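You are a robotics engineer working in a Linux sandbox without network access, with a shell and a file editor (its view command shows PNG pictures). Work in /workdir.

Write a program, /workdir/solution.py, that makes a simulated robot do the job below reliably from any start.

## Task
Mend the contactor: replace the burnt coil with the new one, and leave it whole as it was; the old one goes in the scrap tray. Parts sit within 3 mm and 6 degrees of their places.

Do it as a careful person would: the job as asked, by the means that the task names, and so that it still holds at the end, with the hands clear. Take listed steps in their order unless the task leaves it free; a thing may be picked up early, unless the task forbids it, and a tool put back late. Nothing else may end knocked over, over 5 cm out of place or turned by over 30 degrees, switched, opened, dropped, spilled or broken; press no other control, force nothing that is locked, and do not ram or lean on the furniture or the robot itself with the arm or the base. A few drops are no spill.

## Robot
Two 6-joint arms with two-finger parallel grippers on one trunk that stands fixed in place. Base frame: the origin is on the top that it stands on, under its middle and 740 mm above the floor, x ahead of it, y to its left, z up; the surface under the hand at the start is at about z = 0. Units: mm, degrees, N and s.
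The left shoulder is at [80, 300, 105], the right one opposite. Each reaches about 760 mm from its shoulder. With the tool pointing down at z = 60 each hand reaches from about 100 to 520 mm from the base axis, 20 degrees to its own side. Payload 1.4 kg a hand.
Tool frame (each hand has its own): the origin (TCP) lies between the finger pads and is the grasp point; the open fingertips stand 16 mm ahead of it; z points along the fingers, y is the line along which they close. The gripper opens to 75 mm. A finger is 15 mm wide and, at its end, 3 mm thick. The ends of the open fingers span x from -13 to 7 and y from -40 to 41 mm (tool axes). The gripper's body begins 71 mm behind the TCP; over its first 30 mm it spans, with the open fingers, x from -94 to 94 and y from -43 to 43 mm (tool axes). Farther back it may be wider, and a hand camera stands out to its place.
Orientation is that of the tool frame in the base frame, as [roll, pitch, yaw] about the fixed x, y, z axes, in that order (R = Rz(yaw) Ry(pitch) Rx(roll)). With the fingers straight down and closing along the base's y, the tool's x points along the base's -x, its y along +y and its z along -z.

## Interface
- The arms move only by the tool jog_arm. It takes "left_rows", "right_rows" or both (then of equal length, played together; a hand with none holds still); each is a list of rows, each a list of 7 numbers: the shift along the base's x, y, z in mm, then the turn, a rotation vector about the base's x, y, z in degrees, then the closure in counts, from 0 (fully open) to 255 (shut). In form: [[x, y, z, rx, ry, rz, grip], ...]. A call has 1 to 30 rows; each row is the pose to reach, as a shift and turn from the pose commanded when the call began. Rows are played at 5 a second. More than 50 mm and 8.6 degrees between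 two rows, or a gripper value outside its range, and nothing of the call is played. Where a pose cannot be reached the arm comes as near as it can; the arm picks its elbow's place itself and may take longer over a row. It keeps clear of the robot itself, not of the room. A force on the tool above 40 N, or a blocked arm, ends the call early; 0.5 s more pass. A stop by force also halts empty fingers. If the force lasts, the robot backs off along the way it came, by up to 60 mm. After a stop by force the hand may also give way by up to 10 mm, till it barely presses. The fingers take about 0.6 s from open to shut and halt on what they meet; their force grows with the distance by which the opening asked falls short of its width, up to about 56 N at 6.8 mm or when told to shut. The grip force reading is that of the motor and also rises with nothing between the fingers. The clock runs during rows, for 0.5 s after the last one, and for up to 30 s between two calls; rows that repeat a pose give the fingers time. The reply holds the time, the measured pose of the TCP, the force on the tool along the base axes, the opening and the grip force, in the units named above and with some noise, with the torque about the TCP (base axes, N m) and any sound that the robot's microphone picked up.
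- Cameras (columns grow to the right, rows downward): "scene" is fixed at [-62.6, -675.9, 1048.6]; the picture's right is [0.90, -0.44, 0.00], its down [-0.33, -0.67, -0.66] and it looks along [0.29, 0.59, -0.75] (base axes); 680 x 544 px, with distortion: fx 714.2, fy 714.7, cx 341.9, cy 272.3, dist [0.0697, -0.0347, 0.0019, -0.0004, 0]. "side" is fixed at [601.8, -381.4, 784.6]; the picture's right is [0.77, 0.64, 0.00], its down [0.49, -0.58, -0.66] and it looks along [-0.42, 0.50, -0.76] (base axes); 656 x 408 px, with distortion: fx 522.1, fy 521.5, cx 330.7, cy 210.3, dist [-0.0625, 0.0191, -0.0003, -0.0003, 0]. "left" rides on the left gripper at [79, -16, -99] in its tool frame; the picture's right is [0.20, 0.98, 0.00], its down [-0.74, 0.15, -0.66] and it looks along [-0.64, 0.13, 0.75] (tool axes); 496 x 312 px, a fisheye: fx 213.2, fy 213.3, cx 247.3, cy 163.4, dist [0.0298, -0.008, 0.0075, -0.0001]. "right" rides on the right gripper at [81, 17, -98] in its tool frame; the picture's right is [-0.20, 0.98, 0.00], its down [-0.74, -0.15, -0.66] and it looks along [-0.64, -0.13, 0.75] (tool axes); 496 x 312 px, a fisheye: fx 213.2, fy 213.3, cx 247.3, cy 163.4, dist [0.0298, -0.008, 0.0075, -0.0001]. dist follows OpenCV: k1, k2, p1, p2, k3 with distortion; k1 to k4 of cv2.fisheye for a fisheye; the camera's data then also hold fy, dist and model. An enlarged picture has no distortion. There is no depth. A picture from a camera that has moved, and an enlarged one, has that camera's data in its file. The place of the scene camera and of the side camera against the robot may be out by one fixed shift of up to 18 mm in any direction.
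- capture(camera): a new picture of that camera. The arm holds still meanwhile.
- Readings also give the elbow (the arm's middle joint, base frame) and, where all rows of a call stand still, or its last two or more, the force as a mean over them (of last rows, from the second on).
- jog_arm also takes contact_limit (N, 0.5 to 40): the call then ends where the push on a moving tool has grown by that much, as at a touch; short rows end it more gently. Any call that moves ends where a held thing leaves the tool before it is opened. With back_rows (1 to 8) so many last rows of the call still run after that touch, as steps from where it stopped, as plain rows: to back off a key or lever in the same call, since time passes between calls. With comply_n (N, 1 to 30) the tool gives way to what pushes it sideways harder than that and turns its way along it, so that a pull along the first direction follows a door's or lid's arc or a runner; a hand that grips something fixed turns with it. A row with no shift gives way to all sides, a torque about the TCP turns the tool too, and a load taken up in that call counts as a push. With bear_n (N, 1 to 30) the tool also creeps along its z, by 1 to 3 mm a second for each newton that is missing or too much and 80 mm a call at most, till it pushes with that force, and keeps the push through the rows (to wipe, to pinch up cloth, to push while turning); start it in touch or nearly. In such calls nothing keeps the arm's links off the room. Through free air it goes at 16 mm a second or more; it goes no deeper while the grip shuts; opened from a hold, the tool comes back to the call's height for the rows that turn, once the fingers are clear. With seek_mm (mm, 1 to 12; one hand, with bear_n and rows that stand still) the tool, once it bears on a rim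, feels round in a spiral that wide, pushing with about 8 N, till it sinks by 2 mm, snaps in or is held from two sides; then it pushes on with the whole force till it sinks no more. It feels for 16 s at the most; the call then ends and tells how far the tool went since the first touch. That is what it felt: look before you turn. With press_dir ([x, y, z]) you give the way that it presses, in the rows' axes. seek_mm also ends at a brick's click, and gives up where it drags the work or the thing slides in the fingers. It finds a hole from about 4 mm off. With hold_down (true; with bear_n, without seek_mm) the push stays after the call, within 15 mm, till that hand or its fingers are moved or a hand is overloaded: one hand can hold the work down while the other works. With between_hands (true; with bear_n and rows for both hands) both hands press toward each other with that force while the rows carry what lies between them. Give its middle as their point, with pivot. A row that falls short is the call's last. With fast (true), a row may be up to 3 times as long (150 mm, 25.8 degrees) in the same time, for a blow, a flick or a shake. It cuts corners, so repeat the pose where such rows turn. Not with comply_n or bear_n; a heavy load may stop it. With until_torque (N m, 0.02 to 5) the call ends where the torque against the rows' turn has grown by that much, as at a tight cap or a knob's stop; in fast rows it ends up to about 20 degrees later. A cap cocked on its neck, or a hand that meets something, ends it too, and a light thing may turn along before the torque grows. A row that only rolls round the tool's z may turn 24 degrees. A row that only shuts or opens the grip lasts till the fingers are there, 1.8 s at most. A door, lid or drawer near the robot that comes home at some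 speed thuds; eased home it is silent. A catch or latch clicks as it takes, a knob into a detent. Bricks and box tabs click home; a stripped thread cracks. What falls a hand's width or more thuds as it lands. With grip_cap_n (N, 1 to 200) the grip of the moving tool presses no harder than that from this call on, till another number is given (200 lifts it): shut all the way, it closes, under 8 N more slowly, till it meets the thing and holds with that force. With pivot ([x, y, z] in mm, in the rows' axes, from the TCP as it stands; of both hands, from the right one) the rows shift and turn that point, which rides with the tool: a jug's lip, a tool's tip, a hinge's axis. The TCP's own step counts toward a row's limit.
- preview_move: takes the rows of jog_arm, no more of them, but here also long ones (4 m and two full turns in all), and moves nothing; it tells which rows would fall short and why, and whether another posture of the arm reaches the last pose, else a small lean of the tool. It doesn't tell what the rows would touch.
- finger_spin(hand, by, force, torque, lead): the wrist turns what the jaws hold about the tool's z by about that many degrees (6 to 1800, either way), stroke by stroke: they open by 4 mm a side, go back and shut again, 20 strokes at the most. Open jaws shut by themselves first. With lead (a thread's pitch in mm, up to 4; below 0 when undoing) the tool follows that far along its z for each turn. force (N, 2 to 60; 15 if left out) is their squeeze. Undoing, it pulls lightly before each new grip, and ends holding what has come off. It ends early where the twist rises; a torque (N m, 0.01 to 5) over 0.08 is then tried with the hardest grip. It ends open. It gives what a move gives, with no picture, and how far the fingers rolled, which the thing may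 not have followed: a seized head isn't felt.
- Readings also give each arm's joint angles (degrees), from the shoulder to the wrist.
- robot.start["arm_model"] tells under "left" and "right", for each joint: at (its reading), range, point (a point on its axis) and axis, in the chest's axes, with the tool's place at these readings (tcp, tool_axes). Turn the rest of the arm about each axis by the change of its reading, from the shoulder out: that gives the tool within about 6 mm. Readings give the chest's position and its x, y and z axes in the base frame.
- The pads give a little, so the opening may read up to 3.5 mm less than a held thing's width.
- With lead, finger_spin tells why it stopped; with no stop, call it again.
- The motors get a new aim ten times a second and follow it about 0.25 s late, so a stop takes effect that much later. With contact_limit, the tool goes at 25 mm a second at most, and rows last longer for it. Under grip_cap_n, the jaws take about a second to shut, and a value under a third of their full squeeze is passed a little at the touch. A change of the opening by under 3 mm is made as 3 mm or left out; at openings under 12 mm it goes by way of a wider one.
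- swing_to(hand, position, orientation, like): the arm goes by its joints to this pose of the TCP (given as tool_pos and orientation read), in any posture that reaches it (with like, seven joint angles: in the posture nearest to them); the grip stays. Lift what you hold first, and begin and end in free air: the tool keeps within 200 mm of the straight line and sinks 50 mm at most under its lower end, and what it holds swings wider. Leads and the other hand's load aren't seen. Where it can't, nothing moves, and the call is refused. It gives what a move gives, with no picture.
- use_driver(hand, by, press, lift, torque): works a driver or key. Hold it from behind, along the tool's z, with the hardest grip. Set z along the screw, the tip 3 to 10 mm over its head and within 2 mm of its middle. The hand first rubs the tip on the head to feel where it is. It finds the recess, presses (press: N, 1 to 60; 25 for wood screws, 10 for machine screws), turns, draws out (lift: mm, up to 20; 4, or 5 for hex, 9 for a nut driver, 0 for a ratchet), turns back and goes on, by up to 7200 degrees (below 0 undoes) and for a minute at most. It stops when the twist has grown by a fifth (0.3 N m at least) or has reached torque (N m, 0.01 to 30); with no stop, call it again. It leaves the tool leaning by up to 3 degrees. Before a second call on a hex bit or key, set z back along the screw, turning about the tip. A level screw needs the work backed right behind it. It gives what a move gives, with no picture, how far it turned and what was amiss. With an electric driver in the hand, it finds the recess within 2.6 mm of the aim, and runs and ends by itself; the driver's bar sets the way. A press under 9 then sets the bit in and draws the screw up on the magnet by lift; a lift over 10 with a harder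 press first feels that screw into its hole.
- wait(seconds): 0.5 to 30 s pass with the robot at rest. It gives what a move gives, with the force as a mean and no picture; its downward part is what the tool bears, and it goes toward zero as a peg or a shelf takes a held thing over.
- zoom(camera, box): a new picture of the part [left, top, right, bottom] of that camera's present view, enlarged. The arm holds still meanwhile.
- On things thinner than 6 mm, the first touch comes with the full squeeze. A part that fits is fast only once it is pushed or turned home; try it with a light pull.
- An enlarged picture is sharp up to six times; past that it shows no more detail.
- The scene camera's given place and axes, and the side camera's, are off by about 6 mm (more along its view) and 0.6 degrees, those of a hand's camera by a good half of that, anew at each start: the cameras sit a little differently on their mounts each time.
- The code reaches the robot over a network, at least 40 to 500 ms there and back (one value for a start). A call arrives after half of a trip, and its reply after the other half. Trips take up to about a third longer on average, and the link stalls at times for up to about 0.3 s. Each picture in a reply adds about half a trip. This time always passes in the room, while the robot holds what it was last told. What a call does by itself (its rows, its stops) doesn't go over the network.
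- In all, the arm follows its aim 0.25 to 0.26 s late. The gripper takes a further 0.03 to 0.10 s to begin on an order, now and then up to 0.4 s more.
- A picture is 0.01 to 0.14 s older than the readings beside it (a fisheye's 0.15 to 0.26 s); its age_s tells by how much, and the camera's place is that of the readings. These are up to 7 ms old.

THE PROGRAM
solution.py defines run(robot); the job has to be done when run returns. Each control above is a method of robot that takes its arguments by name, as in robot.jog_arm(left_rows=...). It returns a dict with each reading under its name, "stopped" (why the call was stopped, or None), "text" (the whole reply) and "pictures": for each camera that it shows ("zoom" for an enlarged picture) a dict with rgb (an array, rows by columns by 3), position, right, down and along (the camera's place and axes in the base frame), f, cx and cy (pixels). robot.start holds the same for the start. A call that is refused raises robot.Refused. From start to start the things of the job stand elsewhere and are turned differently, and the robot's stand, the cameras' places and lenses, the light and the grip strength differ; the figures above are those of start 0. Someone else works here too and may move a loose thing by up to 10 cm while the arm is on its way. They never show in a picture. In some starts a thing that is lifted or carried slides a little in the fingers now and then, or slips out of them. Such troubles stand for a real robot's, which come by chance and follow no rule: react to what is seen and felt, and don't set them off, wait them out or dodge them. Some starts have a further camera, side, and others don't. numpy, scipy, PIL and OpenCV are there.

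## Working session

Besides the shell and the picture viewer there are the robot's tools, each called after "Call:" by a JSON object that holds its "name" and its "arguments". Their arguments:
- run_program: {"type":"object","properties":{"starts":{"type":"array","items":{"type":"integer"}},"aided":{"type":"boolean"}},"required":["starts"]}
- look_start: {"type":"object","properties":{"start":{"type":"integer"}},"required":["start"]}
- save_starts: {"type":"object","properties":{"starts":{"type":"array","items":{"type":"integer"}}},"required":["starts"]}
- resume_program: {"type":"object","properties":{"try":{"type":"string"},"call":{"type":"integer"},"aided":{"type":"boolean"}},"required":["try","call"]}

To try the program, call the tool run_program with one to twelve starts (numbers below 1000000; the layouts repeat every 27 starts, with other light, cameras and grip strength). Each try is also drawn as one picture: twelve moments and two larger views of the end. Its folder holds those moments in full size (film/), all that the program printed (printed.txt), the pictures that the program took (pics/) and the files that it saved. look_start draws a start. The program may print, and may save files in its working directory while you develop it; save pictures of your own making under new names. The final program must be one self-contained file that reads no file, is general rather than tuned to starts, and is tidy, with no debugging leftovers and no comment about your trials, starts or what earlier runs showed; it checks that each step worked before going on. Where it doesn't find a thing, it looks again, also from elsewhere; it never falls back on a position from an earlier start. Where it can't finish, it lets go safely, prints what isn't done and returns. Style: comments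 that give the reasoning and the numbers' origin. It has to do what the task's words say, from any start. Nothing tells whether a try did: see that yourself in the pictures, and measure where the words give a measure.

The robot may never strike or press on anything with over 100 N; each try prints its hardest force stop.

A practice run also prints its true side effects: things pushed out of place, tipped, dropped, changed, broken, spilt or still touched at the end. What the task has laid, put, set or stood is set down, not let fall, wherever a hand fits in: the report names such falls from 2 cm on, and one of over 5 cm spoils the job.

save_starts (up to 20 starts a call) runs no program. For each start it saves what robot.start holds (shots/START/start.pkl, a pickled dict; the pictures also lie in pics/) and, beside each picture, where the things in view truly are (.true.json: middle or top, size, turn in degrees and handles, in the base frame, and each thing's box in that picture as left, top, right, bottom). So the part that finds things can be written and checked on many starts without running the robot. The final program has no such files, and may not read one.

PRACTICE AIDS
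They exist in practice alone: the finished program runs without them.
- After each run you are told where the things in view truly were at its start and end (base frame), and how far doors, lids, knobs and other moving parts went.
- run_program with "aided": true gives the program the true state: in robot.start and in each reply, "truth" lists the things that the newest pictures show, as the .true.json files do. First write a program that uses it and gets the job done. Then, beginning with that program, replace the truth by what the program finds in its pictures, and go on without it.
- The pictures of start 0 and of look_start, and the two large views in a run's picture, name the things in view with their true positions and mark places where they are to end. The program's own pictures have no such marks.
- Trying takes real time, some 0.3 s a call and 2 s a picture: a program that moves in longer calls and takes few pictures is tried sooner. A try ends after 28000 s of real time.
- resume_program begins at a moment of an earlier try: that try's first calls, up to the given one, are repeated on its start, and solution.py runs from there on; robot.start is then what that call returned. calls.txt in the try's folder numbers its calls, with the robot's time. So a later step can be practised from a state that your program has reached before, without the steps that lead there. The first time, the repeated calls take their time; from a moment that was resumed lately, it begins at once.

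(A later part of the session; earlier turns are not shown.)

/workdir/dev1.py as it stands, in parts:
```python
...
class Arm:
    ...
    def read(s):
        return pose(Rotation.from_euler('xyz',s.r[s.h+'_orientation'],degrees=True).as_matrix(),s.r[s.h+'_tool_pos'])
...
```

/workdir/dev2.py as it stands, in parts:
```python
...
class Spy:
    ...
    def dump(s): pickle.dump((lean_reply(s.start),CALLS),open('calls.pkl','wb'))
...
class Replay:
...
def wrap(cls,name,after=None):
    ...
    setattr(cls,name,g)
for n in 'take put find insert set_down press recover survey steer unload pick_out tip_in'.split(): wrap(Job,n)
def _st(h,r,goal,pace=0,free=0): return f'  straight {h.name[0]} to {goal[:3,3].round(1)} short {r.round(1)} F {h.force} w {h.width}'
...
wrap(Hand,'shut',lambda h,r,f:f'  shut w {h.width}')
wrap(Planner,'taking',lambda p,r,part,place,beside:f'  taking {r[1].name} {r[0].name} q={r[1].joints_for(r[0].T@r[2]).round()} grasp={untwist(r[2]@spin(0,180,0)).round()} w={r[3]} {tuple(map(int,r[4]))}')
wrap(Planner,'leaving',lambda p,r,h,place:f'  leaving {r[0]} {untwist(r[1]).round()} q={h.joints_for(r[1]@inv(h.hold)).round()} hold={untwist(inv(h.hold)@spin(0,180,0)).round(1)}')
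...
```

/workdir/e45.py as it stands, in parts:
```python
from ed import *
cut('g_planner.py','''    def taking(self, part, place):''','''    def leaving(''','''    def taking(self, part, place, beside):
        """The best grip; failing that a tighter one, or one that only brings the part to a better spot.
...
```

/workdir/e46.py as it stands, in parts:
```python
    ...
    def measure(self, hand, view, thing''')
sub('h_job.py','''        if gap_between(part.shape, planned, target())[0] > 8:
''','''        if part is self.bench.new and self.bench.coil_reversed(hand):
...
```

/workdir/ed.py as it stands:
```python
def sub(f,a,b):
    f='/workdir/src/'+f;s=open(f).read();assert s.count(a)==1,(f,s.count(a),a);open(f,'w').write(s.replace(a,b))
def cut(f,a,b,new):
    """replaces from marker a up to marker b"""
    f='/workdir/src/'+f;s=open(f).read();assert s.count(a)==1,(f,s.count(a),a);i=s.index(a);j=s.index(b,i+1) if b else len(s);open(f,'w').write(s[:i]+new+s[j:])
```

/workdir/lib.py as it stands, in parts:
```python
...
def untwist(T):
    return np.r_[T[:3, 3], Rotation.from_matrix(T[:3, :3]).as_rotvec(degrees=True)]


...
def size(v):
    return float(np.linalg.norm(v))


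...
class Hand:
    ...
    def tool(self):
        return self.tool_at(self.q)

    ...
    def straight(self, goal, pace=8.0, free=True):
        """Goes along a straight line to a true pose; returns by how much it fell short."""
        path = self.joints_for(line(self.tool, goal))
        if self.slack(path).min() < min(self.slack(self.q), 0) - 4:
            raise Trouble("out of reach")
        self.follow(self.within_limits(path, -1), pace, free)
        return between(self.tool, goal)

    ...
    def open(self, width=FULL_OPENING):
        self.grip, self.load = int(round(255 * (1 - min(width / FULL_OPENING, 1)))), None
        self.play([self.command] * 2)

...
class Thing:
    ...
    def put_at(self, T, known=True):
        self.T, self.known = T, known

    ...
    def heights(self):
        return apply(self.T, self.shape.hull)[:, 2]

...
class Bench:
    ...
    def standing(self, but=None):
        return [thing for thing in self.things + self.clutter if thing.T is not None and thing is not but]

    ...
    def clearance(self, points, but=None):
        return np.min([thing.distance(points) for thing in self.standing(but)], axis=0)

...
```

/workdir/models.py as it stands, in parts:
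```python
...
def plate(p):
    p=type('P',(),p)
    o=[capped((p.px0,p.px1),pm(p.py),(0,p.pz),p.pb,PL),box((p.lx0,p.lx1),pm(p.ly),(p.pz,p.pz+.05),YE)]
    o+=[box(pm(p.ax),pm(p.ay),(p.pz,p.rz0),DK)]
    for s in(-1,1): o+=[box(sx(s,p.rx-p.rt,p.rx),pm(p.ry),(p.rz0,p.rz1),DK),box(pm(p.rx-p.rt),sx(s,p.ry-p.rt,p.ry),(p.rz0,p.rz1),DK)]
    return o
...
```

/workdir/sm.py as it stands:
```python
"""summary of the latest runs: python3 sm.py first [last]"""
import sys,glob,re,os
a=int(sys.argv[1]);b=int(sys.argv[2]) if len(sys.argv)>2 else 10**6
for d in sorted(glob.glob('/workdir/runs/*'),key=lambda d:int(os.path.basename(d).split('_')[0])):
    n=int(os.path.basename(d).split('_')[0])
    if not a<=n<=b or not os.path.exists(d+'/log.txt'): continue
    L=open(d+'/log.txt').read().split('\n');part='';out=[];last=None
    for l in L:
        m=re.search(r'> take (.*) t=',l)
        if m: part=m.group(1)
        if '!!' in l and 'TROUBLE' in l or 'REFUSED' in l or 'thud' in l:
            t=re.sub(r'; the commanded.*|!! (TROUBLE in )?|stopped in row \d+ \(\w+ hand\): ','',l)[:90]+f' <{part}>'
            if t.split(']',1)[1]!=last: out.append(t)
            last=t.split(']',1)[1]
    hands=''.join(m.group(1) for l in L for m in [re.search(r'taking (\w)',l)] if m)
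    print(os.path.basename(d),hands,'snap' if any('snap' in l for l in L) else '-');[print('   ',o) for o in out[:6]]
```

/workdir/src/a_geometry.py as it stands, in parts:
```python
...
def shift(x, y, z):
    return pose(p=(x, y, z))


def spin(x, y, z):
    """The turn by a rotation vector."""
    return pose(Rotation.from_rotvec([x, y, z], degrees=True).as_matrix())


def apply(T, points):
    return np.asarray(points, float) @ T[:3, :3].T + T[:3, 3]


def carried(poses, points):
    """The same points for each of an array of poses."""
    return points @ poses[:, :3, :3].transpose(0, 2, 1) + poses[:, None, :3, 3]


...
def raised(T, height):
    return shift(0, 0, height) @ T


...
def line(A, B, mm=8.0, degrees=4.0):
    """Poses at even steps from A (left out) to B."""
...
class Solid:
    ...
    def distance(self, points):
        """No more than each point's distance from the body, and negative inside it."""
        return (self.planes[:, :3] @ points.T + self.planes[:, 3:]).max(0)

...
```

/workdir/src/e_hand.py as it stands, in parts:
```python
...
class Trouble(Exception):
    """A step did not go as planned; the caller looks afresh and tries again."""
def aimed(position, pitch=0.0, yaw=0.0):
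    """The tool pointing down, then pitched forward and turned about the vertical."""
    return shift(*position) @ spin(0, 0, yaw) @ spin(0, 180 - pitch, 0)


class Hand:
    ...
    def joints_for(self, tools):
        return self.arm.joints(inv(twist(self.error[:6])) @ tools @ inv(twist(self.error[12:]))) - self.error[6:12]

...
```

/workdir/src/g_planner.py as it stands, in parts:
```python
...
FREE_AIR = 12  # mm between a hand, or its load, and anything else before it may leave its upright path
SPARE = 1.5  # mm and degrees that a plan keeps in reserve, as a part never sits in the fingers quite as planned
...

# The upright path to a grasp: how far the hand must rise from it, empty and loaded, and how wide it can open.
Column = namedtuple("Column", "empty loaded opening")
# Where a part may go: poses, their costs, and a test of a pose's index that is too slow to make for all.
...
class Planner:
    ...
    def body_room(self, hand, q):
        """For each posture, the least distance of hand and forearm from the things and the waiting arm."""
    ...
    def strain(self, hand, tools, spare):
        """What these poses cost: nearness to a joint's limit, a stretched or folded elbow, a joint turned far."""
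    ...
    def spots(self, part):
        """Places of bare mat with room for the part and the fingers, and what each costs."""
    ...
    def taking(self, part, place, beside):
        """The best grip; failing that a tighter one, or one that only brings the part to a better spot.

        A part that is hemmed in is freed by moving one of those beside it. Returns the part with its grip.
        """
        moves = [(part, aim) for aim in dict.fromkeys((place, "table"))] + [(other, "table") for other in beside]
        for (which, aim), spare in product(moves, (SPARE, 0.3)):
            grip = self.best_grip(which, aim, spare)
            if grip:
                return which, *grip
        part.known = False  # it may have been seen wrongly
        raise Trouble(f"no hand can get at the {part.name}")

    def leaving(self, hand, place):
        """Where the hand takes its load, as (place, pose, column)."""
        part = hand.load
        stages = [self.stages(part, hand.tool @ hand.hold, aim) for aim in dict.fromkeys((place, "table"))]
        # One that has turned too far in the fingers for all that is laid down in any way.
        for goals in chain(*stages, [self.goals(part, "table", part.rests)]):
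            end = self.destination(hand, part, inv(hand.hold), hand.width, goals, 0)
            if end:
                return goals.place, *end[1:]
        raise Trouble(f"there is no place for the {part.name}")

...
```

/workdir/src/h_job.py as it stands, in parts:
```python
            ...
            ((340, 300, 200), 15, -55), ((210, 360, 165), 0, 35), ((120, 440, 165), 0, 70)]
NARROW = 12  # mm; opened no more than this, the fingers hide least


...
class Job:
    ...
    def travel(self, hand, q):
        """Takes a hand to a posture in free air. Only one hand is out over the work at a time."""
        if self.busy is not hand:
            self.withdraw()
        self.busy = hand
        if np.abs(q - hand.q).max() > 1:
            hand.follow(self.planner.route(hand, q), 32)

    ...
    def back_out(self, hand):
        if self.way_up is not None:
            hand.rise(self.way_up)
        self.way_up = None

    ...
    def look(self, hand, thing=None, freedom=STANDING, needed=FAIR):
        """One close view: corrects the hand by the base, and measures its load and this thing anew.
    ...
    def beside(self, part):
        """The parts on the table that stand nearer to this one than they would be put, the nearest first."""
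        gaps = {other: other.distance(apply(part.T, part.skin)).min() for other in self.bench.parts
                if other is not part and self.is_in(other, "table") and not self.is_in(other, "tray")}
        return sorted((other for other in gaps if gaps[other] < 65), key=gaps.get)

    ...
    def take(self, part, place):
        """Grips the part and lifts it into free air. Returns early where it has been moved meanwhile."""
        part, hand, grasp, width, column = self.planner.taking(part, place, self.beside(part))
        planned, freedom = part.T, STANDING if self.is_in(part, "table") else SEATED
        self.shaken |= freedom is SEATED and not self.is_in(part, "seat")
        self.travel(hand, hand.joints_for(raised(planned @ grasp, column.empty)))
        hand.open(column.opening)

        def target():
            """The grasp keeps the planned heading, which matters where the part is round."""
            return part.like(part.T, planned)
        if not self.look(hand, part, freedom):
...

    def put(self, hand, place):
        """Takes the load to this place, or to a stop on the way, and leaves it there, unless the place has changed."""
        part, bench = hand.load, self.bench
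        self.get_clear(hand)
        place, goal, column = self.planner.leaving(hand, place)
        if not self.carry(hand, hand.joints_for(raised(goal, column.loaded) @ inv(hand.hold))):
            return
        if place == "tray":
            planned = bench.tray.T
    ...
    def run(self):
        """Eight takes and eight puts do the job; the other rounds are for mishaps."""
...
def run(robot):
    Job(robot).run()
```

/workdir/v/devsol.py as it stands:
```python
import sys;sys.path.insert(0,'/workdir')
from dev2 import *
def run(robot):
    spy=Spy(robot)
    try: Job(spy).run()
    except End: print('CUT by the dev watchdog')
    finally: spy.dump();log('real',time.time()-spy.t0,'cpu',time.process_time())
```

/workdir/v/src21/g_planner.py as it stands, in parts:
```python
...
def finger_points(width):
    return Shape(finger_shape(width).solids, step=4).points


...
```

View /workdir/v/a.png

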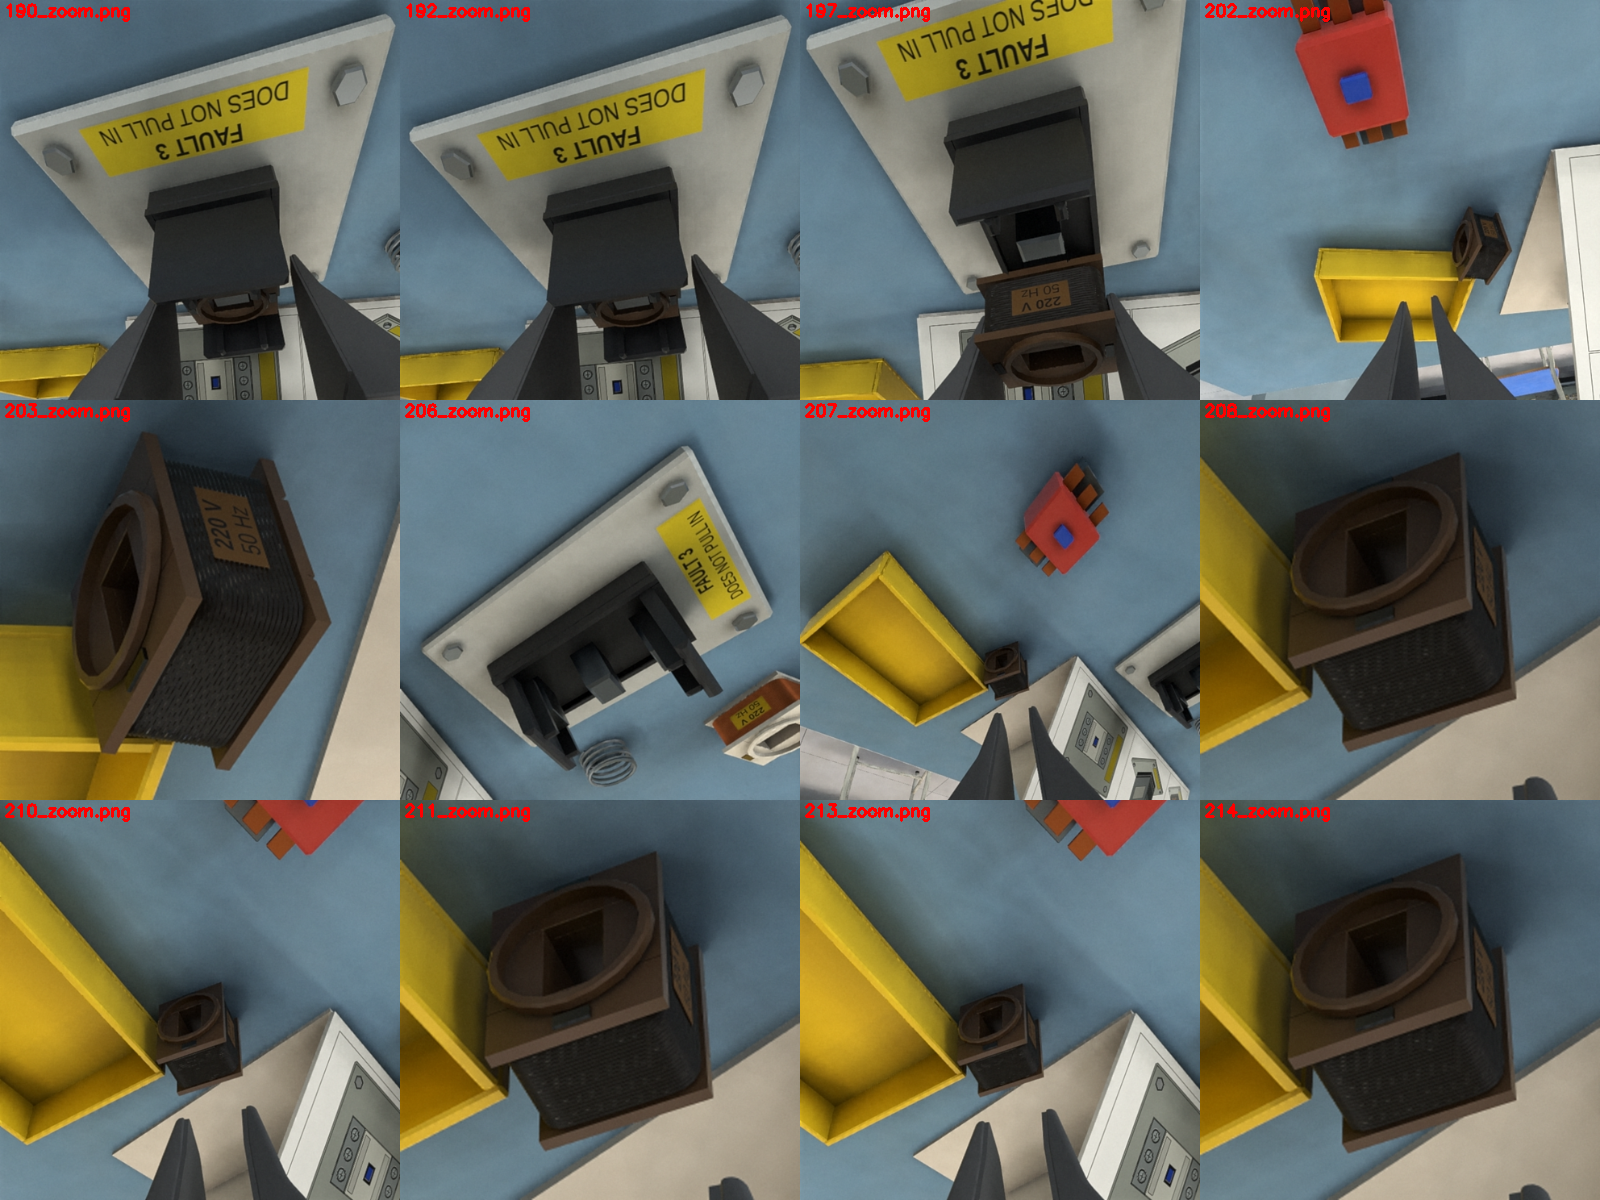

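```bash
cd /workdir && cp v/devsol.py solution.py && cat src/e_hand.py
```

```text
# ----------------------------------------------------------------------------------------------
# A hand. Its readings are off by up to a centimetre and some degrees, so every sight of a known
# thing feeds a Kalman filter that holds the errors of the arm's foot, its joints and its tool.
# ----------------------------------------------------------------------------------------------

ERROR_SPREAD = np.r_[4, 4, 4, 1, 1, 1, [2] * 6, 3, 3, 3, 2, 2, 2]  # foot, joints, tool: 2 to 6 degrees in all
PLAY = 0.12  # degrees of backlash in a joint, which no reading shows
# Degrees by which each joint's command lies beyond it when it has turned down, and up (from the readings).
# The shoulder's friction grows with its load; its figures hold with the tool 330 mm out.
FRICTION = np.array([(-0.4, -1.0, -0.7, -0.45, -0.45, -0.4), (0.4, 0.55, 0.4, 0.45, 0.5, 0.45)])
STIFFNESS = np.array([70, 65, 70, 15, 15, 15])  # N m a radian: the force readings against the joints' lag
SEARCH = (6, 6, 5, 7, 7, 8)  # mm and degrees: how near a sliding match comes, however free the thing is
SHOULDER = np.eye(6)[1]
FULL_OPENING = 75.0


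class Trouble(Exception):
    """A step did not go as planned; the caller looks afresh and tries again."""


def aimed(position, pitch=0.0, yaw=0.0):
    """The tool pointing down, then pitched forward and turned about the vertical."""
    return shift(*position) @ spin(0, 0, yaw) @ spin(0, 180 - pitch, 0)


class Hand:
    def __init__(self, robot, name, side):
        self.robot, self.name, self.side = robot, name, side
        self.arm = Kinematics(robot.start, name)
        # The elbow is straight at about 15 degrees; past 131 the hand can meet its own arm (preview_move tells so).
        self.arm.limits[2] = 28, 131
        self.note(robot.start)
        self.command, self.grip = self.read, 0
        self.lens = WideView(robot.start["pictures"][name])
        self.listed_mount = self.mount = inv(self.read) @ self.lens.T
        self.error, self.doubt, self.q_seen = np.zeros(18), np.diag(ERROR_SPREAD ** 2.0), self.q
        self.friction = FRICTION
        self.mat = np.array(MAT, float)  # the mat's colour to this camera
        self.load, self.hold = None, None  # the part that it holds, and that part's pose in the tool's frame

    def note(self, reply):
        turn = Rotation.from_euler("xyz", reply[self.name + "_orientation"], degrees=True)
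        self.read = pose(turn.as_matrix(), reply[self.name + "_tool_pos"])
        self.q = self.arm.joints(self.read)
        self.width = reply[self.name + "_grip_width"]
        self.force = np.array(reply[self.name + "_contact_force"])

    # -- where it truly is

    def tool_at(self, q, error=None):
        error = self.error if error is None else error
        return twist(error[:6]) @ self.arm.forward(q + error[6:12]) @ twist(error[12:])

    def joints_for(self, tools):
        return self.arm.joints(inv(twist(self.error[:6])) @ tools @ inv(twist(self.error[12:]))) - self.error[6:12]

    def slack(self, q):
        """Degrees to the nearest joint limit; negative where out of reach."""
        return np.minimum(q - self.arm.limits[:, 0], self.arm.limits[:, 1] - q).min(-1)

    def within_limits(self, q, spare=1):
        """At its limit the wrist stops, and the tool pitches forward instead."""
        return np.clip(q, self.arm.limits[:, 0] + spare, self.arm.limits[:, 1] - spare)

    @property
    def tool(self):
        return self.tool_at(self.q)

    @property
    def camera(self):
        return self.tool @ self.mount

    @property
    def skin(self):
        """Points on the fingers and the load, in the tool's frame."""
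        fingers = finger_points(round(self.width))[::2]
        return np.vstack([fingers, apply(self.hold, self.load.skin)]) if self.load else fingers

    # -- seeing

    def zoom(self, points):
        """An enlarged view of these points of the room, no finer than the shapes are known: 4 pixels a mm."""
        X = apply(inv(self.camera), points)
        picture = self.robot.zoom(camera=self.name, box=self.lens.box_for(X))["pictures"]["zoom"]
        return self.placed(View(picture, np.clip(4 * X[:, 2].mean() / picture["f"], 0.3, 1)))

    def faces(self, point):
        return bool(self.lens.shows(apply(inv(self.camera), point)))

    def capture(self):
        view = self.placed(WideView(self.robot.capture(camera=self.name)["pictures"][self.name]))
        colours = view.smooth[:view.rgb.shape[0] // 2].reshape(-1, 3)  # the near half, where the mat prevails
        bluish = colours[(colours[:, 2] > 1.2 * colours[:, 0]) & (colours[:, 2] > 50)]
        if len(bluish) > 0.15 * len(colours):
            self.mat = np.median(bluish, axis=0)
        return view

    def placed(self, view):
        """Takes the reading that comes with a picture, and gives the picture its true place."""
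        self.read = view.T @ inv(self.listed_mount)
        self.q = self.arm.joints(self.read)
        # What the filter leaves out (backlash, flex) grows with the way that a joint has gone.
        way = np.abs(self.q - self.q_seen)
        self.doubt[6:12, 6:12] += np.diag(PLAY ** 2 + (0.012 * way) ** 2)
        view.T, self.q_seen = self.camera, self.q
        return view

    def find_mount(self):
        """The camera sits about 3 mm and 0.4 degrees off its listed place; the open fingers show where."""
        fingers = finger_shape(self.width)
        view = self.zoom(apply(self.tool, fingers.points))
        fit = Fit(view, fingers, inv(self.listed_mount), [3, 3, 3, 0.4, 0.4, 0.4], about=self.listed_mount)
        if fit.quality > 0.35:
            self.mount = inv(fit.T)
        return fit.quality > 0.35

    def in_front(self):
        """Fingers and load, as they stand before the camera."""
        scene = [(finger_shape(round(self.width)), inv(self.mount))]
        return scene + ([(self.load.shape, inv(self.mount) @ self.hold)] if self.load else [])

    def measure(self, view, shape, T, freedom, others, seen=None):
        """Fits a shape that should stand at T, give or take its freedom (six spreads, in the room's axes).

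        The search begins where it should appear, or where it was `seen` before the camera a moment ago.
        """
        about = inv(T) @ shift(*apply(T, shape.middle))
        guess = inv(self.camera) @ T
        cameras = [self.tool_at(self.q, self.error + step) @ self.mount for step in 0.01 * np.eye(18)]
        J = np.array([untwist(inv(camera @ guess @ about) @ T @ about) for camera in cameras]).T / 0.01
        spread, searched = (J @ self.doubt @ J.T + np.diag(np.square(free))
                            for free in (freedom, np.minimum(freedom, SEARCH)))
        scene = self.in_front() + [(other, inv(self.camera) @ place) for other, place in others]
        far = np.sqrt(np.trace(searched[:3, :3])) > 4
        fit = Fit(view, shape, guess if seen is None else seen, np.linalg.cholesky(searched), scene, about, 1 + far)
        gain = self.doubt @ J.T @ np.linalg.inv(spread)
        fit.error = self.error + gain @ untwist(inv(guess @ about) @ fit.T @ about)
        fit.doubt = self.doubt - gain @ (spread - np.linalg.inv(np.linalg.inv(spread) + fit.information)) @ gain.T
        fit.place = self.tool_at(self.q, fit.error) @ self.mount @ fit.T
        return fit

    def believe(self, fit):
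        self.error, self.doubt = fit.error, (fit.doubt + fit.doubt.T) / 2

    def anchor(self, move):
        """Moves the hand's idea of the room along the table, and leaves that much open till the next sight."""
        self.error[:6] = untwist(move @ twist(self.error[:6]))
        self.doubt[:6, :6] += np.diag(np.square([15, 15, 0, 0, 0, 2]))

    # -- moving

    def play(self, poses, **options):
        """Sends these poses (as the readings count them) as rows. Returns why it was stopped, if it was."""
        steps = np.vstack([line(a, b, 45, 8) for a, b in zip([self.command, *poses], poses)])
        for first in range(0, len(steps), 30):
            batch = steps[first:first + 30]
            rows = [[*map(float, between(self.command, T)), self.grip] for T in batch]
            self.reply = self.robot.jog_arm(**{self.name + "_rows": rows}, **options)
            self.note(self.reply)
            stop = self.reply["stopped"] or ("out of reach" if "out of reach" in self.reply["text"] else None)
            self.command = self.read if stop else batch[-1]
            # A joint's reading is off by some degrees, so its end may come sooner than the model says.
            for joint in set(re.findall(r"joint ([1-6]) at its end", self.reply["text"])):
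                self.arm.limits[int(joint) - 1] += 4, -4
            if stop:
                return stop
        return None

    def loading(self, q):
        """The factor on each joint's friction in these postures."""
        out = np.linalg.norm((self.arm.forward(q)[..., :3, 3] - self.arm.points[0])[..., :2], axis=-1)
        return 1 + np.multiply.outer(np.maximum(out / 330, 0.5) - 1, SHOULDER)

    def driven(self, q, sense=0):
        """What to command so that the joints, turning in this sense, come to q.

        With no sense a joint rests in the middle of its dead band, where it does not creep.
        """
        low, high = self.friction
        return self.arm.forward(q + self.loading(q) * (high + low + sense * (high - low)) / 2)

    def follow(self, path, pace, free=True):
        """Goes through these joint angles at `pace` mm a row, and rests. A free move tells about the friction."""
        corners = np.vstack([self.q, path])
        tools = self.arm.forward(corners)
        way = np.r_[0, np.cumsum([max(size(d[:3]), 4 * size(d[3:]), 1e-6) for d in map(between, tools, tools[1:])])]
        count = int(np.ceil(1.3 * way[-1] / pace))
        k = np.arange(count + 1) / count
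        eased = way[-1] * (k - 0.12 * np.sin(2 * np.pi * k))
        rows = np.array([np.interp(eased, way, joint) for joint in corners.T]).T
        sense = np.sign(np.diff(rows, axis=0)) * (np.ptp(corners, axis=0) > 0.07)
        led = self.driven(rows[1:], sense)
        stop = self.play([*led, led[-1], led[-1], self.driven(rows[-1])])
        if stop:
            raise Trouble(stop)
        if free:
            self.learn(rows[0], rows[-1], sense[-1])

    def learn(self, start, aim, sense):
        """Half of a joint's miss is chance, half is friction. One that has not moved needs more than its miss."""
        miss = aim - self.q
        if miss[3] > 1.5 and self.q[3] > self.arm.limits[3, 1] - 10:  # that is not friction but the wrist's end
            self.arm.limits[3, 1] = self.q[3]
            return
        stuck = (sense * (self.q - start) < 0.3 * sense * (aim - start)) & (sense * miss > 0.12)
        telling = (sense != 0) | (np.abs(miss) > 0.3)
        change = np.where(stuck, miss + 0.12 * sense, 0.5 * miss * telling) / self.loading(aim)
        low, high = np.clip(self.friction + change * np.array([sense <= 0, sense >= 0]), -3, 3)
        self.friction = np.array([np.where(sense > 0, np.minimum(low, high - 0.4), low),
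                                  np.where(sense < 0, np.maximum(high, low + 0.4), high)])
        if np.abs(self.friction).max() > 2.9:  # friction alone stays under 2 degrees
            raise Trouble("something is in the hand's way")

    def straight(self, goal, pace=8.0, free=True):
        """Goes along a straight line to a true pose; returns by how much it fell short."""
        path = self.joints_for(line(self.tool, goal))
        if self.slack(path).min() < min(self.slack(self.q), 0) - 4:
            raise Trouble("out of reach")
        self.follow(self.within_limits(path, -1), pace, free)
        return between(self.tool, goal)

    def rise(self, height):
        """Goes straight up to this height. With the wrist at its limit, it pitches forward about its load's foot."""
        foot = (self.tool @ self.hold if self.load else self.tool)[:3, 3]
        axis = np.cross(level(foot - self.arm.points[0]), UP)
        pitched = np.array([turned(self.tool, foot, pitch * axis) for pitch in np.arange(0, 20, 0.25)])
        steps = [self.joints_for(raised(pitched, lift)) for lift in np.arange(3, height - self.tool[2, 3] + 2, 3)]
        path = [q[self.slack(q) > 1][0] for q in steps if self.slack(q).max() > 1]
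        if path:
            self.follow(path, pace=6, free=False)

    def nudge(self, goal, point):
        """A small move that must be exact at this point of the room; repeated while the readings say that it helps.

        Each joint that moves comes to rest some 0.15 degrees off by chance. So only those are moved that
        leave the least error to be expected, with height and tilt counting less than the place.
        """
        weight = 1 / np.array([0.4, 0.4, 1.2, 1.0, 1.0, 0.7])

        def change(T):
            return weight * untwist(shift(*-point) @ T @ inv(self.tool) @ shift(*point))

        def outcome(joints):
            step = np.linalg.lstsq(J * joints, wanted, rcond=1e-6)[0]
            return size(wanted - J @ step) ** 2 + size(0.15 * J * joints) ** 2, list(step)
        if size(change(goal) / weight) > 9:
            self.straight(goal, pace=5)
        for attempt in range(4):
            J, wanted = np.array([change(T) for T in self.tool_at(self.q + 0.01 * np.eye(6))]).T / 0.01, change(goal)
            expected, step = min(outcome(joints) for joints in product((0, 1), repeat=6) if any(joints))
            if attempt and expected > size(wanted) ** 2 - 1.5 or size(wanted / weight) > 12:
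                break
            self.follow([self.q + step], pace=4)

    def lower(self, most, push=10):
        """Lets the tool down by `most` mm, or till it is held back by `push` mm (0.7 N each); returns whether it was.

        Near the table the shoulder alone moves it about straight down, and more evenly than several joints would.
        """
        q, top = self.q, self.tool[2, 3]
        step = SHOULDER / (top - self.tool_at(q + SHOULDER)[2, 3])
        for depth in np.arange(3, most + push + 4, 3):
            stop = self.play([self.driven(q + depth * step, SHOULDER)] * 2)
            if stop:
                raise Trouble(stop)
            sunk = top - self.tool[2, 3]
            if sunk > most or depth - sunk > push:
                break
        self.relax()
        return sunk <= most

    def leads(self, force):
        """By how much the joints' commands must run ahead for this force (a vector) and nothing else.

        A command that merely lies beyond the tool also twists it, which jams a part in its guides.
        """
        lever = np.degrees(self.tool_at(self.q + 0.01 * np.eye(6))[:, :3, 3] - self.tool[:3, 3]) / 0.01 / 1000
        return np.degrees(lever @ force / STIFFNESS)

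    def bear(self, force):
        """Pulls or pushes with this force. Returns why it was stopped, if it was."""
        return self.play([self.driven(self.q + self.leads(force))] * 2)

    def feel_round(self):
        """Bears down with 4 N and goes round a spiral, out to 3 mm and back, so that a part on a rim drops in."""
        turn = np.linspace(0, 3.5, 50)
        radius = np.minimum(turn, 6 * (3.5 - turn))
        tools = [shift(r * np.cos(a), r * np.sin(a), 0) @ self.tool for r, a in zip(radius, 2 * np.pi * turn)]
        self.follow(self.joints_for(np.array(tools)) + self.leads(-4 * UP), pace=2, free=False)
        self.relax()

    def relax(self):
        """Takes the command back to where the tool is, so that it no longer pushes."""
        self.play([self.driven(self.q)])

    def open(self, width=FULL_OPENING):
        self.grip, self.load = int(round(255 * (1 - min(width / FULL_OPENING, 1)))), None
        self.play([self.command] * 2)

    def shut(self, force):
        self.grip = 255
        self.play([self.command] * 6, grip_cap_n=force)
```

Call:
{"name": "run_program", "arguments": {"starts": [139,138,122,123,125,140]}}

```text
start 139: the program ran to its end; ended at 581 s after 329 calls; force stops 0; side effects: none; picture: runs/039_start139/film.png
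truly, at the start (base frame, mm): new coil middle [250.0, 79.0, 16.0], turned -160.0 degrees; contactor cover middle [300.0, -70.0, 69.0], turned -90.0 degrees; scrap tray top [468.0, -320.0, 3.0], turned -100.0 degrees; scrap tray middle [468.0, -320.0, 18.0], turned -100.0 degrees; leaflet middle [504.0, 12.0, 133.0], turned -99.0 degrees; green coil middle [150.0, -530.0, 25.0], turned 9.0 degrees
truly, at the end (base frame, mm): new coil middle [301.0, -69.0, 36.0], turned 90.0 degrees; contactor cover middle [300.0, -70.0, 69.0], turned -90.0 degrees; burnt coil middle [466.0, -320.0, 20.0], turned -92.0 degrees; scrap tray top [468.0, -320.0, 3.0], turned -100.0 degrees; green coil middle [150.0, -530.0, 25.0], turned 9.0 degrees; scrap tray middle [468.0, -320.0, 18.0], turned -100.0 degrees
The contactor is mended, and the burnt coil is in the scrap tray.

start 138: the program ran to its end; ended at 692 s after 392 calls; force stops 0; side effects: none; picture: runs/039_start138/film.png
truly, at the start (base frame, mm): new coil middle [272.0, 251.0, 16.0], turned 92.0 degrees; contactor cover middle [300.0, -20.0, 69.0], turned -90.0 degrees; scrap tray top [250.0, -314.0, 3.0], turned -107.0 degrees; scrap tray middle [250.0, -314.0, 18.0], turned -107.0 degrees; leaflet middle [551.0, 82.0, 133.0], turned -88.0 degrees; green coil middle [150.0, -480.0, 25.0], turned 9.0 degrees
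truly, at the end (base frame, mm): new coil middle [301.0, -19.0, 36.0], turned 90.0 degrees; contactor cover middle [300.0, -20.0, 69.0], turned -90.0 degrees; burnt coil middle [244.0, -313.0, 20.0], turned -3.0 degrees; scrap tray top [250.0, -314.0, 3.0], turned -107.0 degrees; green coil middle [150.0, -480.0, 25.0], turned 9.0 degrees; scrap tray middle [250.0, -314.0, 18.0], turned -107.0 degrees
The contactor is mended, and the burnt coil is in the scrap tray.

start 122: the program ran to its end; ended at 586 s after 351 calls; force stops 0; side effects: none; picture: runs/039_start122/film.png
truly, at the start (base frame, mm): new coil middle [324.0, 183.0, 16.0], turned -94.0 degrees; contactor cover middle [350.0, 30.0, 69.0], turned -90.0 degrees; scrap tray top [279.0, -242.0, 3.0], turned -80.0 degrees; scrap tray middle [279.0, -242.0, 18.0], turned -80.0 degrees; leaflet middle [584.0, 129.0, 133.0], turned -104.0 degrees; green coil middle [200.0, -430.0, 25.0], turned 9.0 degrees
truly, at the end (base frame, mm): new coil middle [351.0, 29.0, 36.0], turned -90.0 degrees; return spring middle [351.0, 30.0, 58.0], turned -90.0 degrees; contact carrier middle [349.0, 31.0, 79.0], turned -90.0 degrees; contactor cover middle [350.0, 30.0, 69.0], turned -90.0 degrees; burnt coil middle [279.0, -240.0, 20.0], turned -151.0 degrees; scrap tray top [279.0, -242.0, 3.0], turned -80.0 degrees; green coil middle [200.0, -430.0, 25.0], turned 9.0 degrees; scrap tray middle [279.0, -242.0, 18.0], turned -80.0 degrees
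The contactor is mended, and the burnt coil is in the scrap tray.

start 123: the program ran to its end; ended at 614 s after 352 calls; force stops 0; side effects: none; picture: runs/039_start123/film.png
truly, at the start (base frame, mm): new coil middle [273.0, 35.0, 16.0], turned 122.0 degrees; contactor cover middle [350.0, -70.0, 69.0], turned -90.0 degrees; scrap tray top [317.0, -212.0, 3.0], turned -88.0 degrees; scrap tray middle [317.0, -212.0, 18.0], turned -88.0 degrees; leaflet middle [589.0, -162.0, 133.0], turned -86.0 degrees; green coil middle [200.0, -530.0, 25.0], turned 9.0 degrees
truly, at the end (base frame, mm): new coil middle [351.0, -69.0, 36.0], turned 90.0 degrees; return spring middle [351.0, -70.0, 58.0], turned -90.0 degrees; contact carrier middle [350.0, -70.0, 79.0], turned -89.0 degrees; contactor cover middle [350.0, -70.0, 69.0], turned -90.0 degrees; burnt coil middle [316.0, -213.0, 20.0], turned -89.0 degrees; scrap tray top [317.0, -212.0, 3.0], turned -88.0 degrees; green coil middle [200.0, -530.0, 25.0], turned 9.0 degrees; scrap tray middle [317.0, -212.0, 18.0], turned -88.0 degrees
The contactor is mended, and the burnt coil is in the scrap tray.

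start 125: the program ran to its end; ended at 668 s after 391 calls; force stops 0; side effects: none; picture: runs/039_start125/film.png
truly, at the start (base frame, mm): new coil middle [322.0, 100.0, 16.0], turned 112.0 degrees; contactor cover middle [350.0, -20.0, 69.0], turned -90.0 degrees; scrap tray top [311.0, -299.0, 3.0], turned -69.0 degrees; scrap tray middle [311.0, -299.0, 18.0], turned -69.0 degrees; leaflet middle [532.0, 43.0, 133.0], turned -93.0 degrees; green coil middle [200.0, -480.0, 25.0], turned 9.0 degrees
truly, at the end (base frame, mm): new coil middle [350.0, -20.0, 36.0], turned 90.0 degrees; contact carrier middle [350.0, -20.0, 79.0], turned -90.0 degrees; contactor cover middle [350.0, -20.0, 69.0], turned -90.0 degrees; burnt coil middle [309.0, -299.0, 20.0], turned -59.0 degrees; scrap tray top [311.0, -299.0, 3.0], turned -69.0 degrees; green coil middle [200.0, -480.0, 25.0], turned 9.0 degrees; scrap tray middle [311.0, -299.0, 18.0], turned -69.0 degrees
The contactor is mended, and the burnt coil is in the scrap tray.

start 140: the program ran to its end; ended at 666 s after 326 calls; force stops 0; side effects: none; picture: runs/039_start140/film.png
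truly, at the start (base frame, mm): new coil middle [454.0, -113.0, 16.0], turned 166.0 degrees; contactor cover middle [350.0, 30.0, 69.0], turned -90.0 degrees; scrap tray top [273.0, -230.0, 3.0], turned -124.0 degrees; scrap tray middle [273.0, -230.0, 18.0], turned -124.0 degrees; green coil middle [200.0, -430.0, 25.0], turned 9.0 degrees; leaflet middle [620.0, 111.0, 133.0], turned -92.0 degrees
truly, at the end (base frame, mm): new coil middle [351.0, 29.0, 36.0], turned 90.0 degrees; return spring middle [350.0, 29.0, 58.0], turned -138.0 degrees; contactor cover middle [350.0, 30.0, 69.0], turned -90.0 degrees; burnt coil middle [273.0, -233.0, 20.0], turned -152.0 degrees; scrap tray top [273.0, -230.0, 3.0], turned -124.0 degrees; green coil middle [200.0, -430.0, 25.0], turned 9.0 degrees; scrap tray middle [273.0, -230.0, 18.0], turned -124.0 degrees
The contactor is mended, and the burnt coil is in the scrap tray.
```

```bash
cd /workdir; python3 sm.py 39; cat runs/037_start123/../037_start123/log.txt | grep -n "> \|!!" | head -60 | cut -c1-160
```

```text
039_start140 llllrlll snap
039_start125 rlrrlrlrr snap
    [135] carry: the spring is not seen in the fingers <spring table>
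039_start122 llllllll snap
039_start138 lrrrrllrrl snap
039_start123 rlrrrrrrl snap
    [64] straight: the held thing left the tool <cover table>
039_start139 rrrrrrrr snap
5:[8] > survey  t=20.2
35:[32] > find scrap tray t=76.1
39:[35] > pick_out left scrap tray    t=88.6
43:[39] > pick_out right scrap tray    t=100.7
50:[41] > find new coil t=100.7
54:[44] > pick_out left new coil    t=113.8
61:[46] > take cover table t=113.8
71:[53] > steer right cover    t=136.0
83:[61] !! jog_arm None ['heard: pop']
88:[63] > put right table t=150.3
95:[68] > set_down right  t=158.8
100:[78] > take carrier table t=172.2
109:[83] > steer right carrier    t=183.6
122:[90] > put right table t=192.3
129:[95] > set_down right  t=202.5
134:[106] > take spring table t=215.8
154:[111] > steer right spring    t=227.2
204:[121] > put right table t=242.6
211:[126] > set_down right  t=250.9
227:[137] > take burnt coil tray t=264.2
236:[142] > steer right burnt coil    t=276.6
249:[150] > put right tray t=288.1
258:[154] > set_down right  t=295.8
263:[165] > take new coil seat t=308.8
270:[170] > steer right new coil    t=318.5
280:[177] > put right seat t=326.5
286:[180] > insert right   t=333.7
287:[180] > steer right new coil    t=333.7
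295:[186] > steer right new coil    t=340.1
317:[210] > take spring seat t=368.1
335:[215] > steer right spring    t=381.4
368:[224] > put right seat t=394.9
375:[229] > set_down right  t=408.5
392:[241] > take spring seat t=422.5
410:[246] > steer right spring    t=432.9
443:[255] > put right seat t=445.9
450:[258] > insert right   t=453.9
451:[258] > steer right spring    t=453.9
459:[261] > tip_in right  t=455.9
460:[261] > steer right spring    t=455.9
491:[276] > take carrier seat t=476.1
498:[281] > steer right carrier    t=488.0
514:[293] > put right seat t=501.0
520:[297] > insert right   t=511.8
521:[297] > steer right carrier    t=511.8
529:[301] > steer right carrier    t=515.3
565:[333] > take cover seat t=551.1
572:[339] > steer right cover    t=562.9
589:[353] > put right seat t=580.2
593:[354] !! jog_arm stopped in row 15 (right hand): the held thing left the tool; the commanded pose is now the measured one ['heard: thud']
594:[354] !! TROUBLE in carry: stopped in row 15 (right hand): the held thing left the tool; the commanded pose is now the measured one
595:[354] > recover  t=584.2
597:[357] > find cover t=588.5
598:[357] > pick_out right cover   t=588.5
602:[360] > pick_out left cover    t=601.8
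617:[362] > take cover seat t=601.8
623:[366] > find cover t=620.4
624:[366] > pick_out right cover   t=620.4
675:[371] > take cover seat t=620.4
676:[371] !! TROUBLE in taking: no hand can get at the cover
```

```bash
cd /workdir && python3 - <<'EOF'
from ed import *
sub('h_job.py','NARROW = 12  # mm; opened no more than this, the fingers hide least\n','')
sub('e_hand.py','FULL_OPENING = 75.0\n','FULL_OPENING = 75.0\nNARROW = 12  # mm; opened no more than this, the fingers hide least\n')
sub('g_planner.py','''        part.known = False  # it may have been seen wrongly
        raise Trouble(f"no hand can get at the {part.name}")
''','''        return None

    def ways_out(self, part):
        """Directions in which the part can slide over the table to more room, the one to the best spot first."""
        skin, (spots, costs) = apply(part.T, part.skin), self.spots(part)
        x, y, _ = (spots - part.middle).T
        for turn in dict.fromkeys(np.round(np.degrees(np.arctan2(y, x)) / 15)[np.argsort(costs + np.hypot(x, y) / 20)]):
            way = apply(spin(0, 0, 15 * turn), (1, 0, 0))
            room = self.bench.clearance(skin + np.linspace(0, SHOVE * way, 11)[:, None], part).min(1)
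            if room.min() > min(room[0], 3) - 1.5 and room[-1] > min(room[0] + 15, 25):
                yield way

    def shoving(self, part):
        """How to push the part out into the open, as (hand, pose behind it, rise over that, shift), or None.

        The fingertips push towards its middle, 7 mm over the table, so that it neither spins nor tips.
        """
        fingers, lifts = finger_points(NARROW), np.arange(0, 135, 5)
        slants = [aimed((0, 0, 0), pitch, yaw) @ spin(roll, 0, 0) @ shift(0, 0, -16)
                  for pitch, yaw, roll in product((0, 15, 30, 45), range(-120, 121, 30), (0, 25, -25))]
        slants = [raised(T, 7 - apply(T, fingers)[:, 2].min()) for T in slants]

        def room(hand, tools, but=None):
            gap = np.minimum(self.room(carried(tools, fingers), but).min(1), self.body_room(hand, hand.joints_for(tools)))
            return np.where(np.isfinite(self.strain(hand, tools, SPARE)), gap, 0)
        for way, back, hand in product(self.ways_out(part), (14, 22, 30), self.hands):
            line_in = part.middle - np.outer(np.arange(80), way)
            tip = line_in[part.distance(line_in).argmin() + 1:][0]
            edge = line_in[(part.distance(line_in) > 0).argmax()] * (1, 1, 0)
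            starts, push = shift(*edge - back * way) @ slants, (SHOVE + back - 8) * way
            starts = starts[(room(hand, starts) > 3) & (room(hand, shift(*push) @ starts, part) > 3)]
            for start in sorted(starts, key=lambda T: self.strain(hand, T[None], SPARE)[0]):
                up = room(hand, np.array([raised(start, lift) for lift in lifts]))
                top = (up >= FREE_AIR).argmax()
                if top and min(up[:top].min(), room(hand, line(start, shift(*push) @ start), part).min()) > 3:
                    return hand, start, lifts[top], push
        return None
''')
sub('g_planner.py','''            tip = line_in[part.distance(line_in).argmin() + 1:][0]
''','')
sub('g_planner.py','''
# The upright path to a grasp''','''SHOVE = 60  # mm by which a part that cannot be gripped is pushed: half of the gripper's width, and some to spare

# The upright path to a grasp''')
EOF
grep -n "def line" -A8 src/a_geometry.py; grep -n "def carried" -A4 src/a_geometry.py; sed -n 1,14p src/g_planner.py
```

```text
102:def line(A, B, mm=8.0, degrees=4.0):
103-    """Poses at even steps from A (left out) to B."""
104-    d = between(A, B)
105-    n = int(max(1, np.ceil(size(d[:3]) / mm), np.ceil(size(d[3:]) / degrees)))
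106-    k = np.arange(1, n + 1)[:, None] / n
107-    T = np.tile(np.eye(4), (n, 1, 1))
108-    T[:, :3, :3] = Rotation.from_rotvec(k * d[3:], degrees=True).as_matrix() @ A[:3, :3]
109-    T[:, :3, 3] = A[:3, 3] + k * d[:3]
110-    return T
51:def carried(poses, points):
52-    """The same points for each of an array of poses."""
53-    return points @ poses[:, :3, :3].transpose(0, 2, 1) + poses[:, None, :3, 3]
54-
55-
# ----------------------------------------------------------------------------------------------
# Planning: which hand, which grasp, where to set a part down, and the way there.
# ----------------------------------------------------------------------------------------------

FREE_AIR = 12  # mm between a hand, or its load, and anything else before it may leave its upright path
SPARE = 1.5  # mm and degrees that a plan keeps in reserve, as a part never sits in the fingers quite as planned
CRUISE = 48  # mm over the table in between: that clears the tray and the coils wherever they have been moved
SHOVE = 60  # mm by which a part that cannot be gripped is pushed: half of the gripper's width, and some to spare

# The upright path to a grasp: how far the hand must rise from it, empty and loaded, and how wide it can open.
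Column = namedtuple("Column", "empty loaded opening")
# Where a part may go: poses, their costs, and a test of a pose's index that is too slow to make for all.
Goals = namedtuple("Goals", "place poses costs suits", defaults=[lambda k: True])
```

```bash
cd /workdir && python3 - <<'EOF'
from ed import *
cut('g_planner.py','    def shoving(self, part):','    def leaving(self','''    def shoving(self, part):
        """How to push the part out into the open, as (hand, pose behind it, rise over that, shift), or None.

        The fingertips push towards its middle and low down, so that it neither spins nor tips: 7 mm over
        the table, or over the contactor's plate.
        """
        fingers, lifts = finger_points(NARROW), np.arange(0, 135, 5)
        slants = [aimed((0, 0, 0), pitch, yaw) @ spin(roll, 0, 0) @ shift(0, 0, -fingers[:, 2].max())
                  for pitch, yaw, roll in product((0, 15, 30, 45), range(-120, 121, 30), (0, 25, -25))]
        slants = np.array([raised(T, -apply(T, fingers)[:, 2].min()) for T in slants])

        def room(hand, tools, but=None):
            tips, body = self.room(carried(tools, fingers), but).min(1), self.body_room(hand, hand.joints_for(tools))
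            return np.where(np.isfinite(self.strain(hand, tools, SPARE)), np.minimum(tips, body), 0)
        for way, height, back, hand in product(self.ways_out(part), (7, 15), (15, 25), self.hands):
            behind = part.middle - np.outer(np.arange(80), way)
            start = behind[(part.distance(behind) > back).argmax()]
            starts, push = shift(*start[:2], height) @ slants, shift(*(SHOVE + back - 8) * way)
            costs = self.strain(hand, starts, SPARE) + self.strain(hand, push @ starts, SPARE)
            for start in starts[np.argsort(costs)[:np.isfinite(costs).sum()]]:
                if room(hand, start[None])[0] > 3 and room(hand, line(start, push @ start), part).min() > 3:
                    over = room(hand, np.array([raised(start, lift) for lift in lifts]))
                    top = (over >= FREE_AIR).argmax()
                    if top and over[:top].min() > 3:
                        return hand, start, lifts[top], push
        return None

''')
sub('h_job.py','''        part, hand, grasp, width, column = self.planner.taking(part, place, self.beside(part))
''','''        grip = self.planner.taking(part, place, self.beside(part))
        if grip is None:
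            self.shove(part)
            return
        part, hand, grasp, width, column = grip
''')
sub('h_job.py','''    def put(self, hand, place):''','''    def shove(self, part):
        """Pushes a part out of a corner into which it has fallen. Afterwards it has to be found again."""
        plan = part.heights.min() < 12 and self.planner.shoving(part)  # on the table or on the contactor's plate
        if not plan:
            part.known = False  # it may have been seen wrongly
            raise Trouble(f"no hand can get at the {part.name}")
        (hand, start, rise, push), planned = plan, part.middle
        self.travel(hand, hand.joints_for(raised(start, rise)))
        hand.open(NARROW)
        if not self.look(hand, part) or size(part.middle - planned) > 8:
            return
        start = shift(*part.middle - planned) @ start
        hand.straight(raised(start, rise))
        self.way_up = hand.tool[2, 3]
        if size(hand.straight(start)[:3]) > 10:
            raise Trouble(f"the fingers met something beside the {part.name}")
        part.put_at(push @ part.T, known=False)
        hand.straight(push @ start, pace=4, free=False)
        hand.straight(shift(*0.8 * push[:3, 3]) @ start, free=False)
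        self.back_out(hand)

    def put(self, hand, place):''')
s=open('dev2.py').read()
s=s.replace("for n in 'take put","for n in 'shove take put").replace("wrap(Planner,'taking',lambda p,r,part,place,beside:f'","wrap(Planner,'shoving',lambda p,r,part:r and f'  shoving {r[0].name} q={r[0].joints_for(r[1]).round()} at {r[1][:3,3].round()} rise {r[2]} by {r[3][:3,3].round()}')\nwrap(Planner,'taking',lambda p,r,part,place,beside:r and f'")
open('dev2.py','w').write(s)
EOF
python3 build.py; awk 'length>120{print FILENAME": "FNR}' src/*.py; grep -n "> take\|> put" runs/039_start139/log.txt runs/039_start123/log.txt | head -30
cat > t83.py <<'EOF'
from dev2 import *
import time
d='runs/039_start139'
rb=Replay(d,until=int(sys.argv[1]));j=Job(rb)
try: j.run()
except End: print('ended at',N[0])
b=j.bench
for t in b.standing(): print(t.name,t.known,untwist(t.T).round())
pickle.dump(([(t.T,t.known) for t in b.things],b.bare,b.clutter,[(h.error,h.arm.limits,h.mount) for h in j.hands]),open('v/state139.pkl','wb'))
EOF
```

```text
runs/039_start139/log.txt:57:[50] > take cover table t=127.9
runs/039_start139/log.txt:80:[65] > put right table t=164.1
runs/039_start139/log.txt:96:[84] > take carrier table t=193.8
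runs/039_start139/log.txt:118:[96] > put right table t=214.7
runs/039_start139/log.txt:130:[112] > take spring table t=237.6
runs/039_start139/log.txt:185:[124] > put right table t=260.8
runs/039_start139/log.txt:208:[140] > take burnt coil tray t=281.0
runs/039_start139/log.txt:234:[155] > put right tray t=307.5
runs/039_start139/log.txt:248:[170] > take new coil seat t=331.3
runs/039_start139/log.txt:268:[188] > put right seat t=360.4
runs/039_start139/log.txt:298:[211] > take spring seat t=394.9
runs/039_start139/log.txt:349:[224] > put right seat t=419.7
runs/039_start139/log.txt:393:[246] > take carrier seat t=453.1
runs/039_start139/log.txt:409:[256] > put right seat t=470.4
runs/039_start139/log.txt:440:[278] > take cover seat t=499.3
runs/039_start139/log.txt:466:[297] > put right seat t=527.0
runs/039_start123/log.txt:59:[46] > take cover table t=114.4
runs/039_start123/log.txt:118:[71] > take cover table t=158.2
runs/039_start123/log.txt:141:[86] > put left table t=199.7
runs/039_start123/log.txt:153:[102] > take carrier table t=223.3
runs/039_start123/log.txt:172:[113] > put right table t=250.6
runs/039_start123/log.txt:184:[130] > take spring table t=275.6
runs/039_start123/log.txt:239:[143] > put right table t=300.6
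runs/039_start123/log.txt:263:[160] > take burnt coil tray t=321.4
runs/039_start123/log.txt:285:[175] > put right tray t=347.1
runs/039_start123/log.txt:299:[190] > take new coil seat t=367.0
runs/039_start123/log.txt:316:[204] > put right seat t=386.9
runs/039_start123/log.txt:350:[228] > take spring seat t=417.6
runs/039_start123/log.txt:401:[240] > put right seat t=440.2
runs/039_start123/log.txt:445:[258] > take carrier seat t=466.2
```

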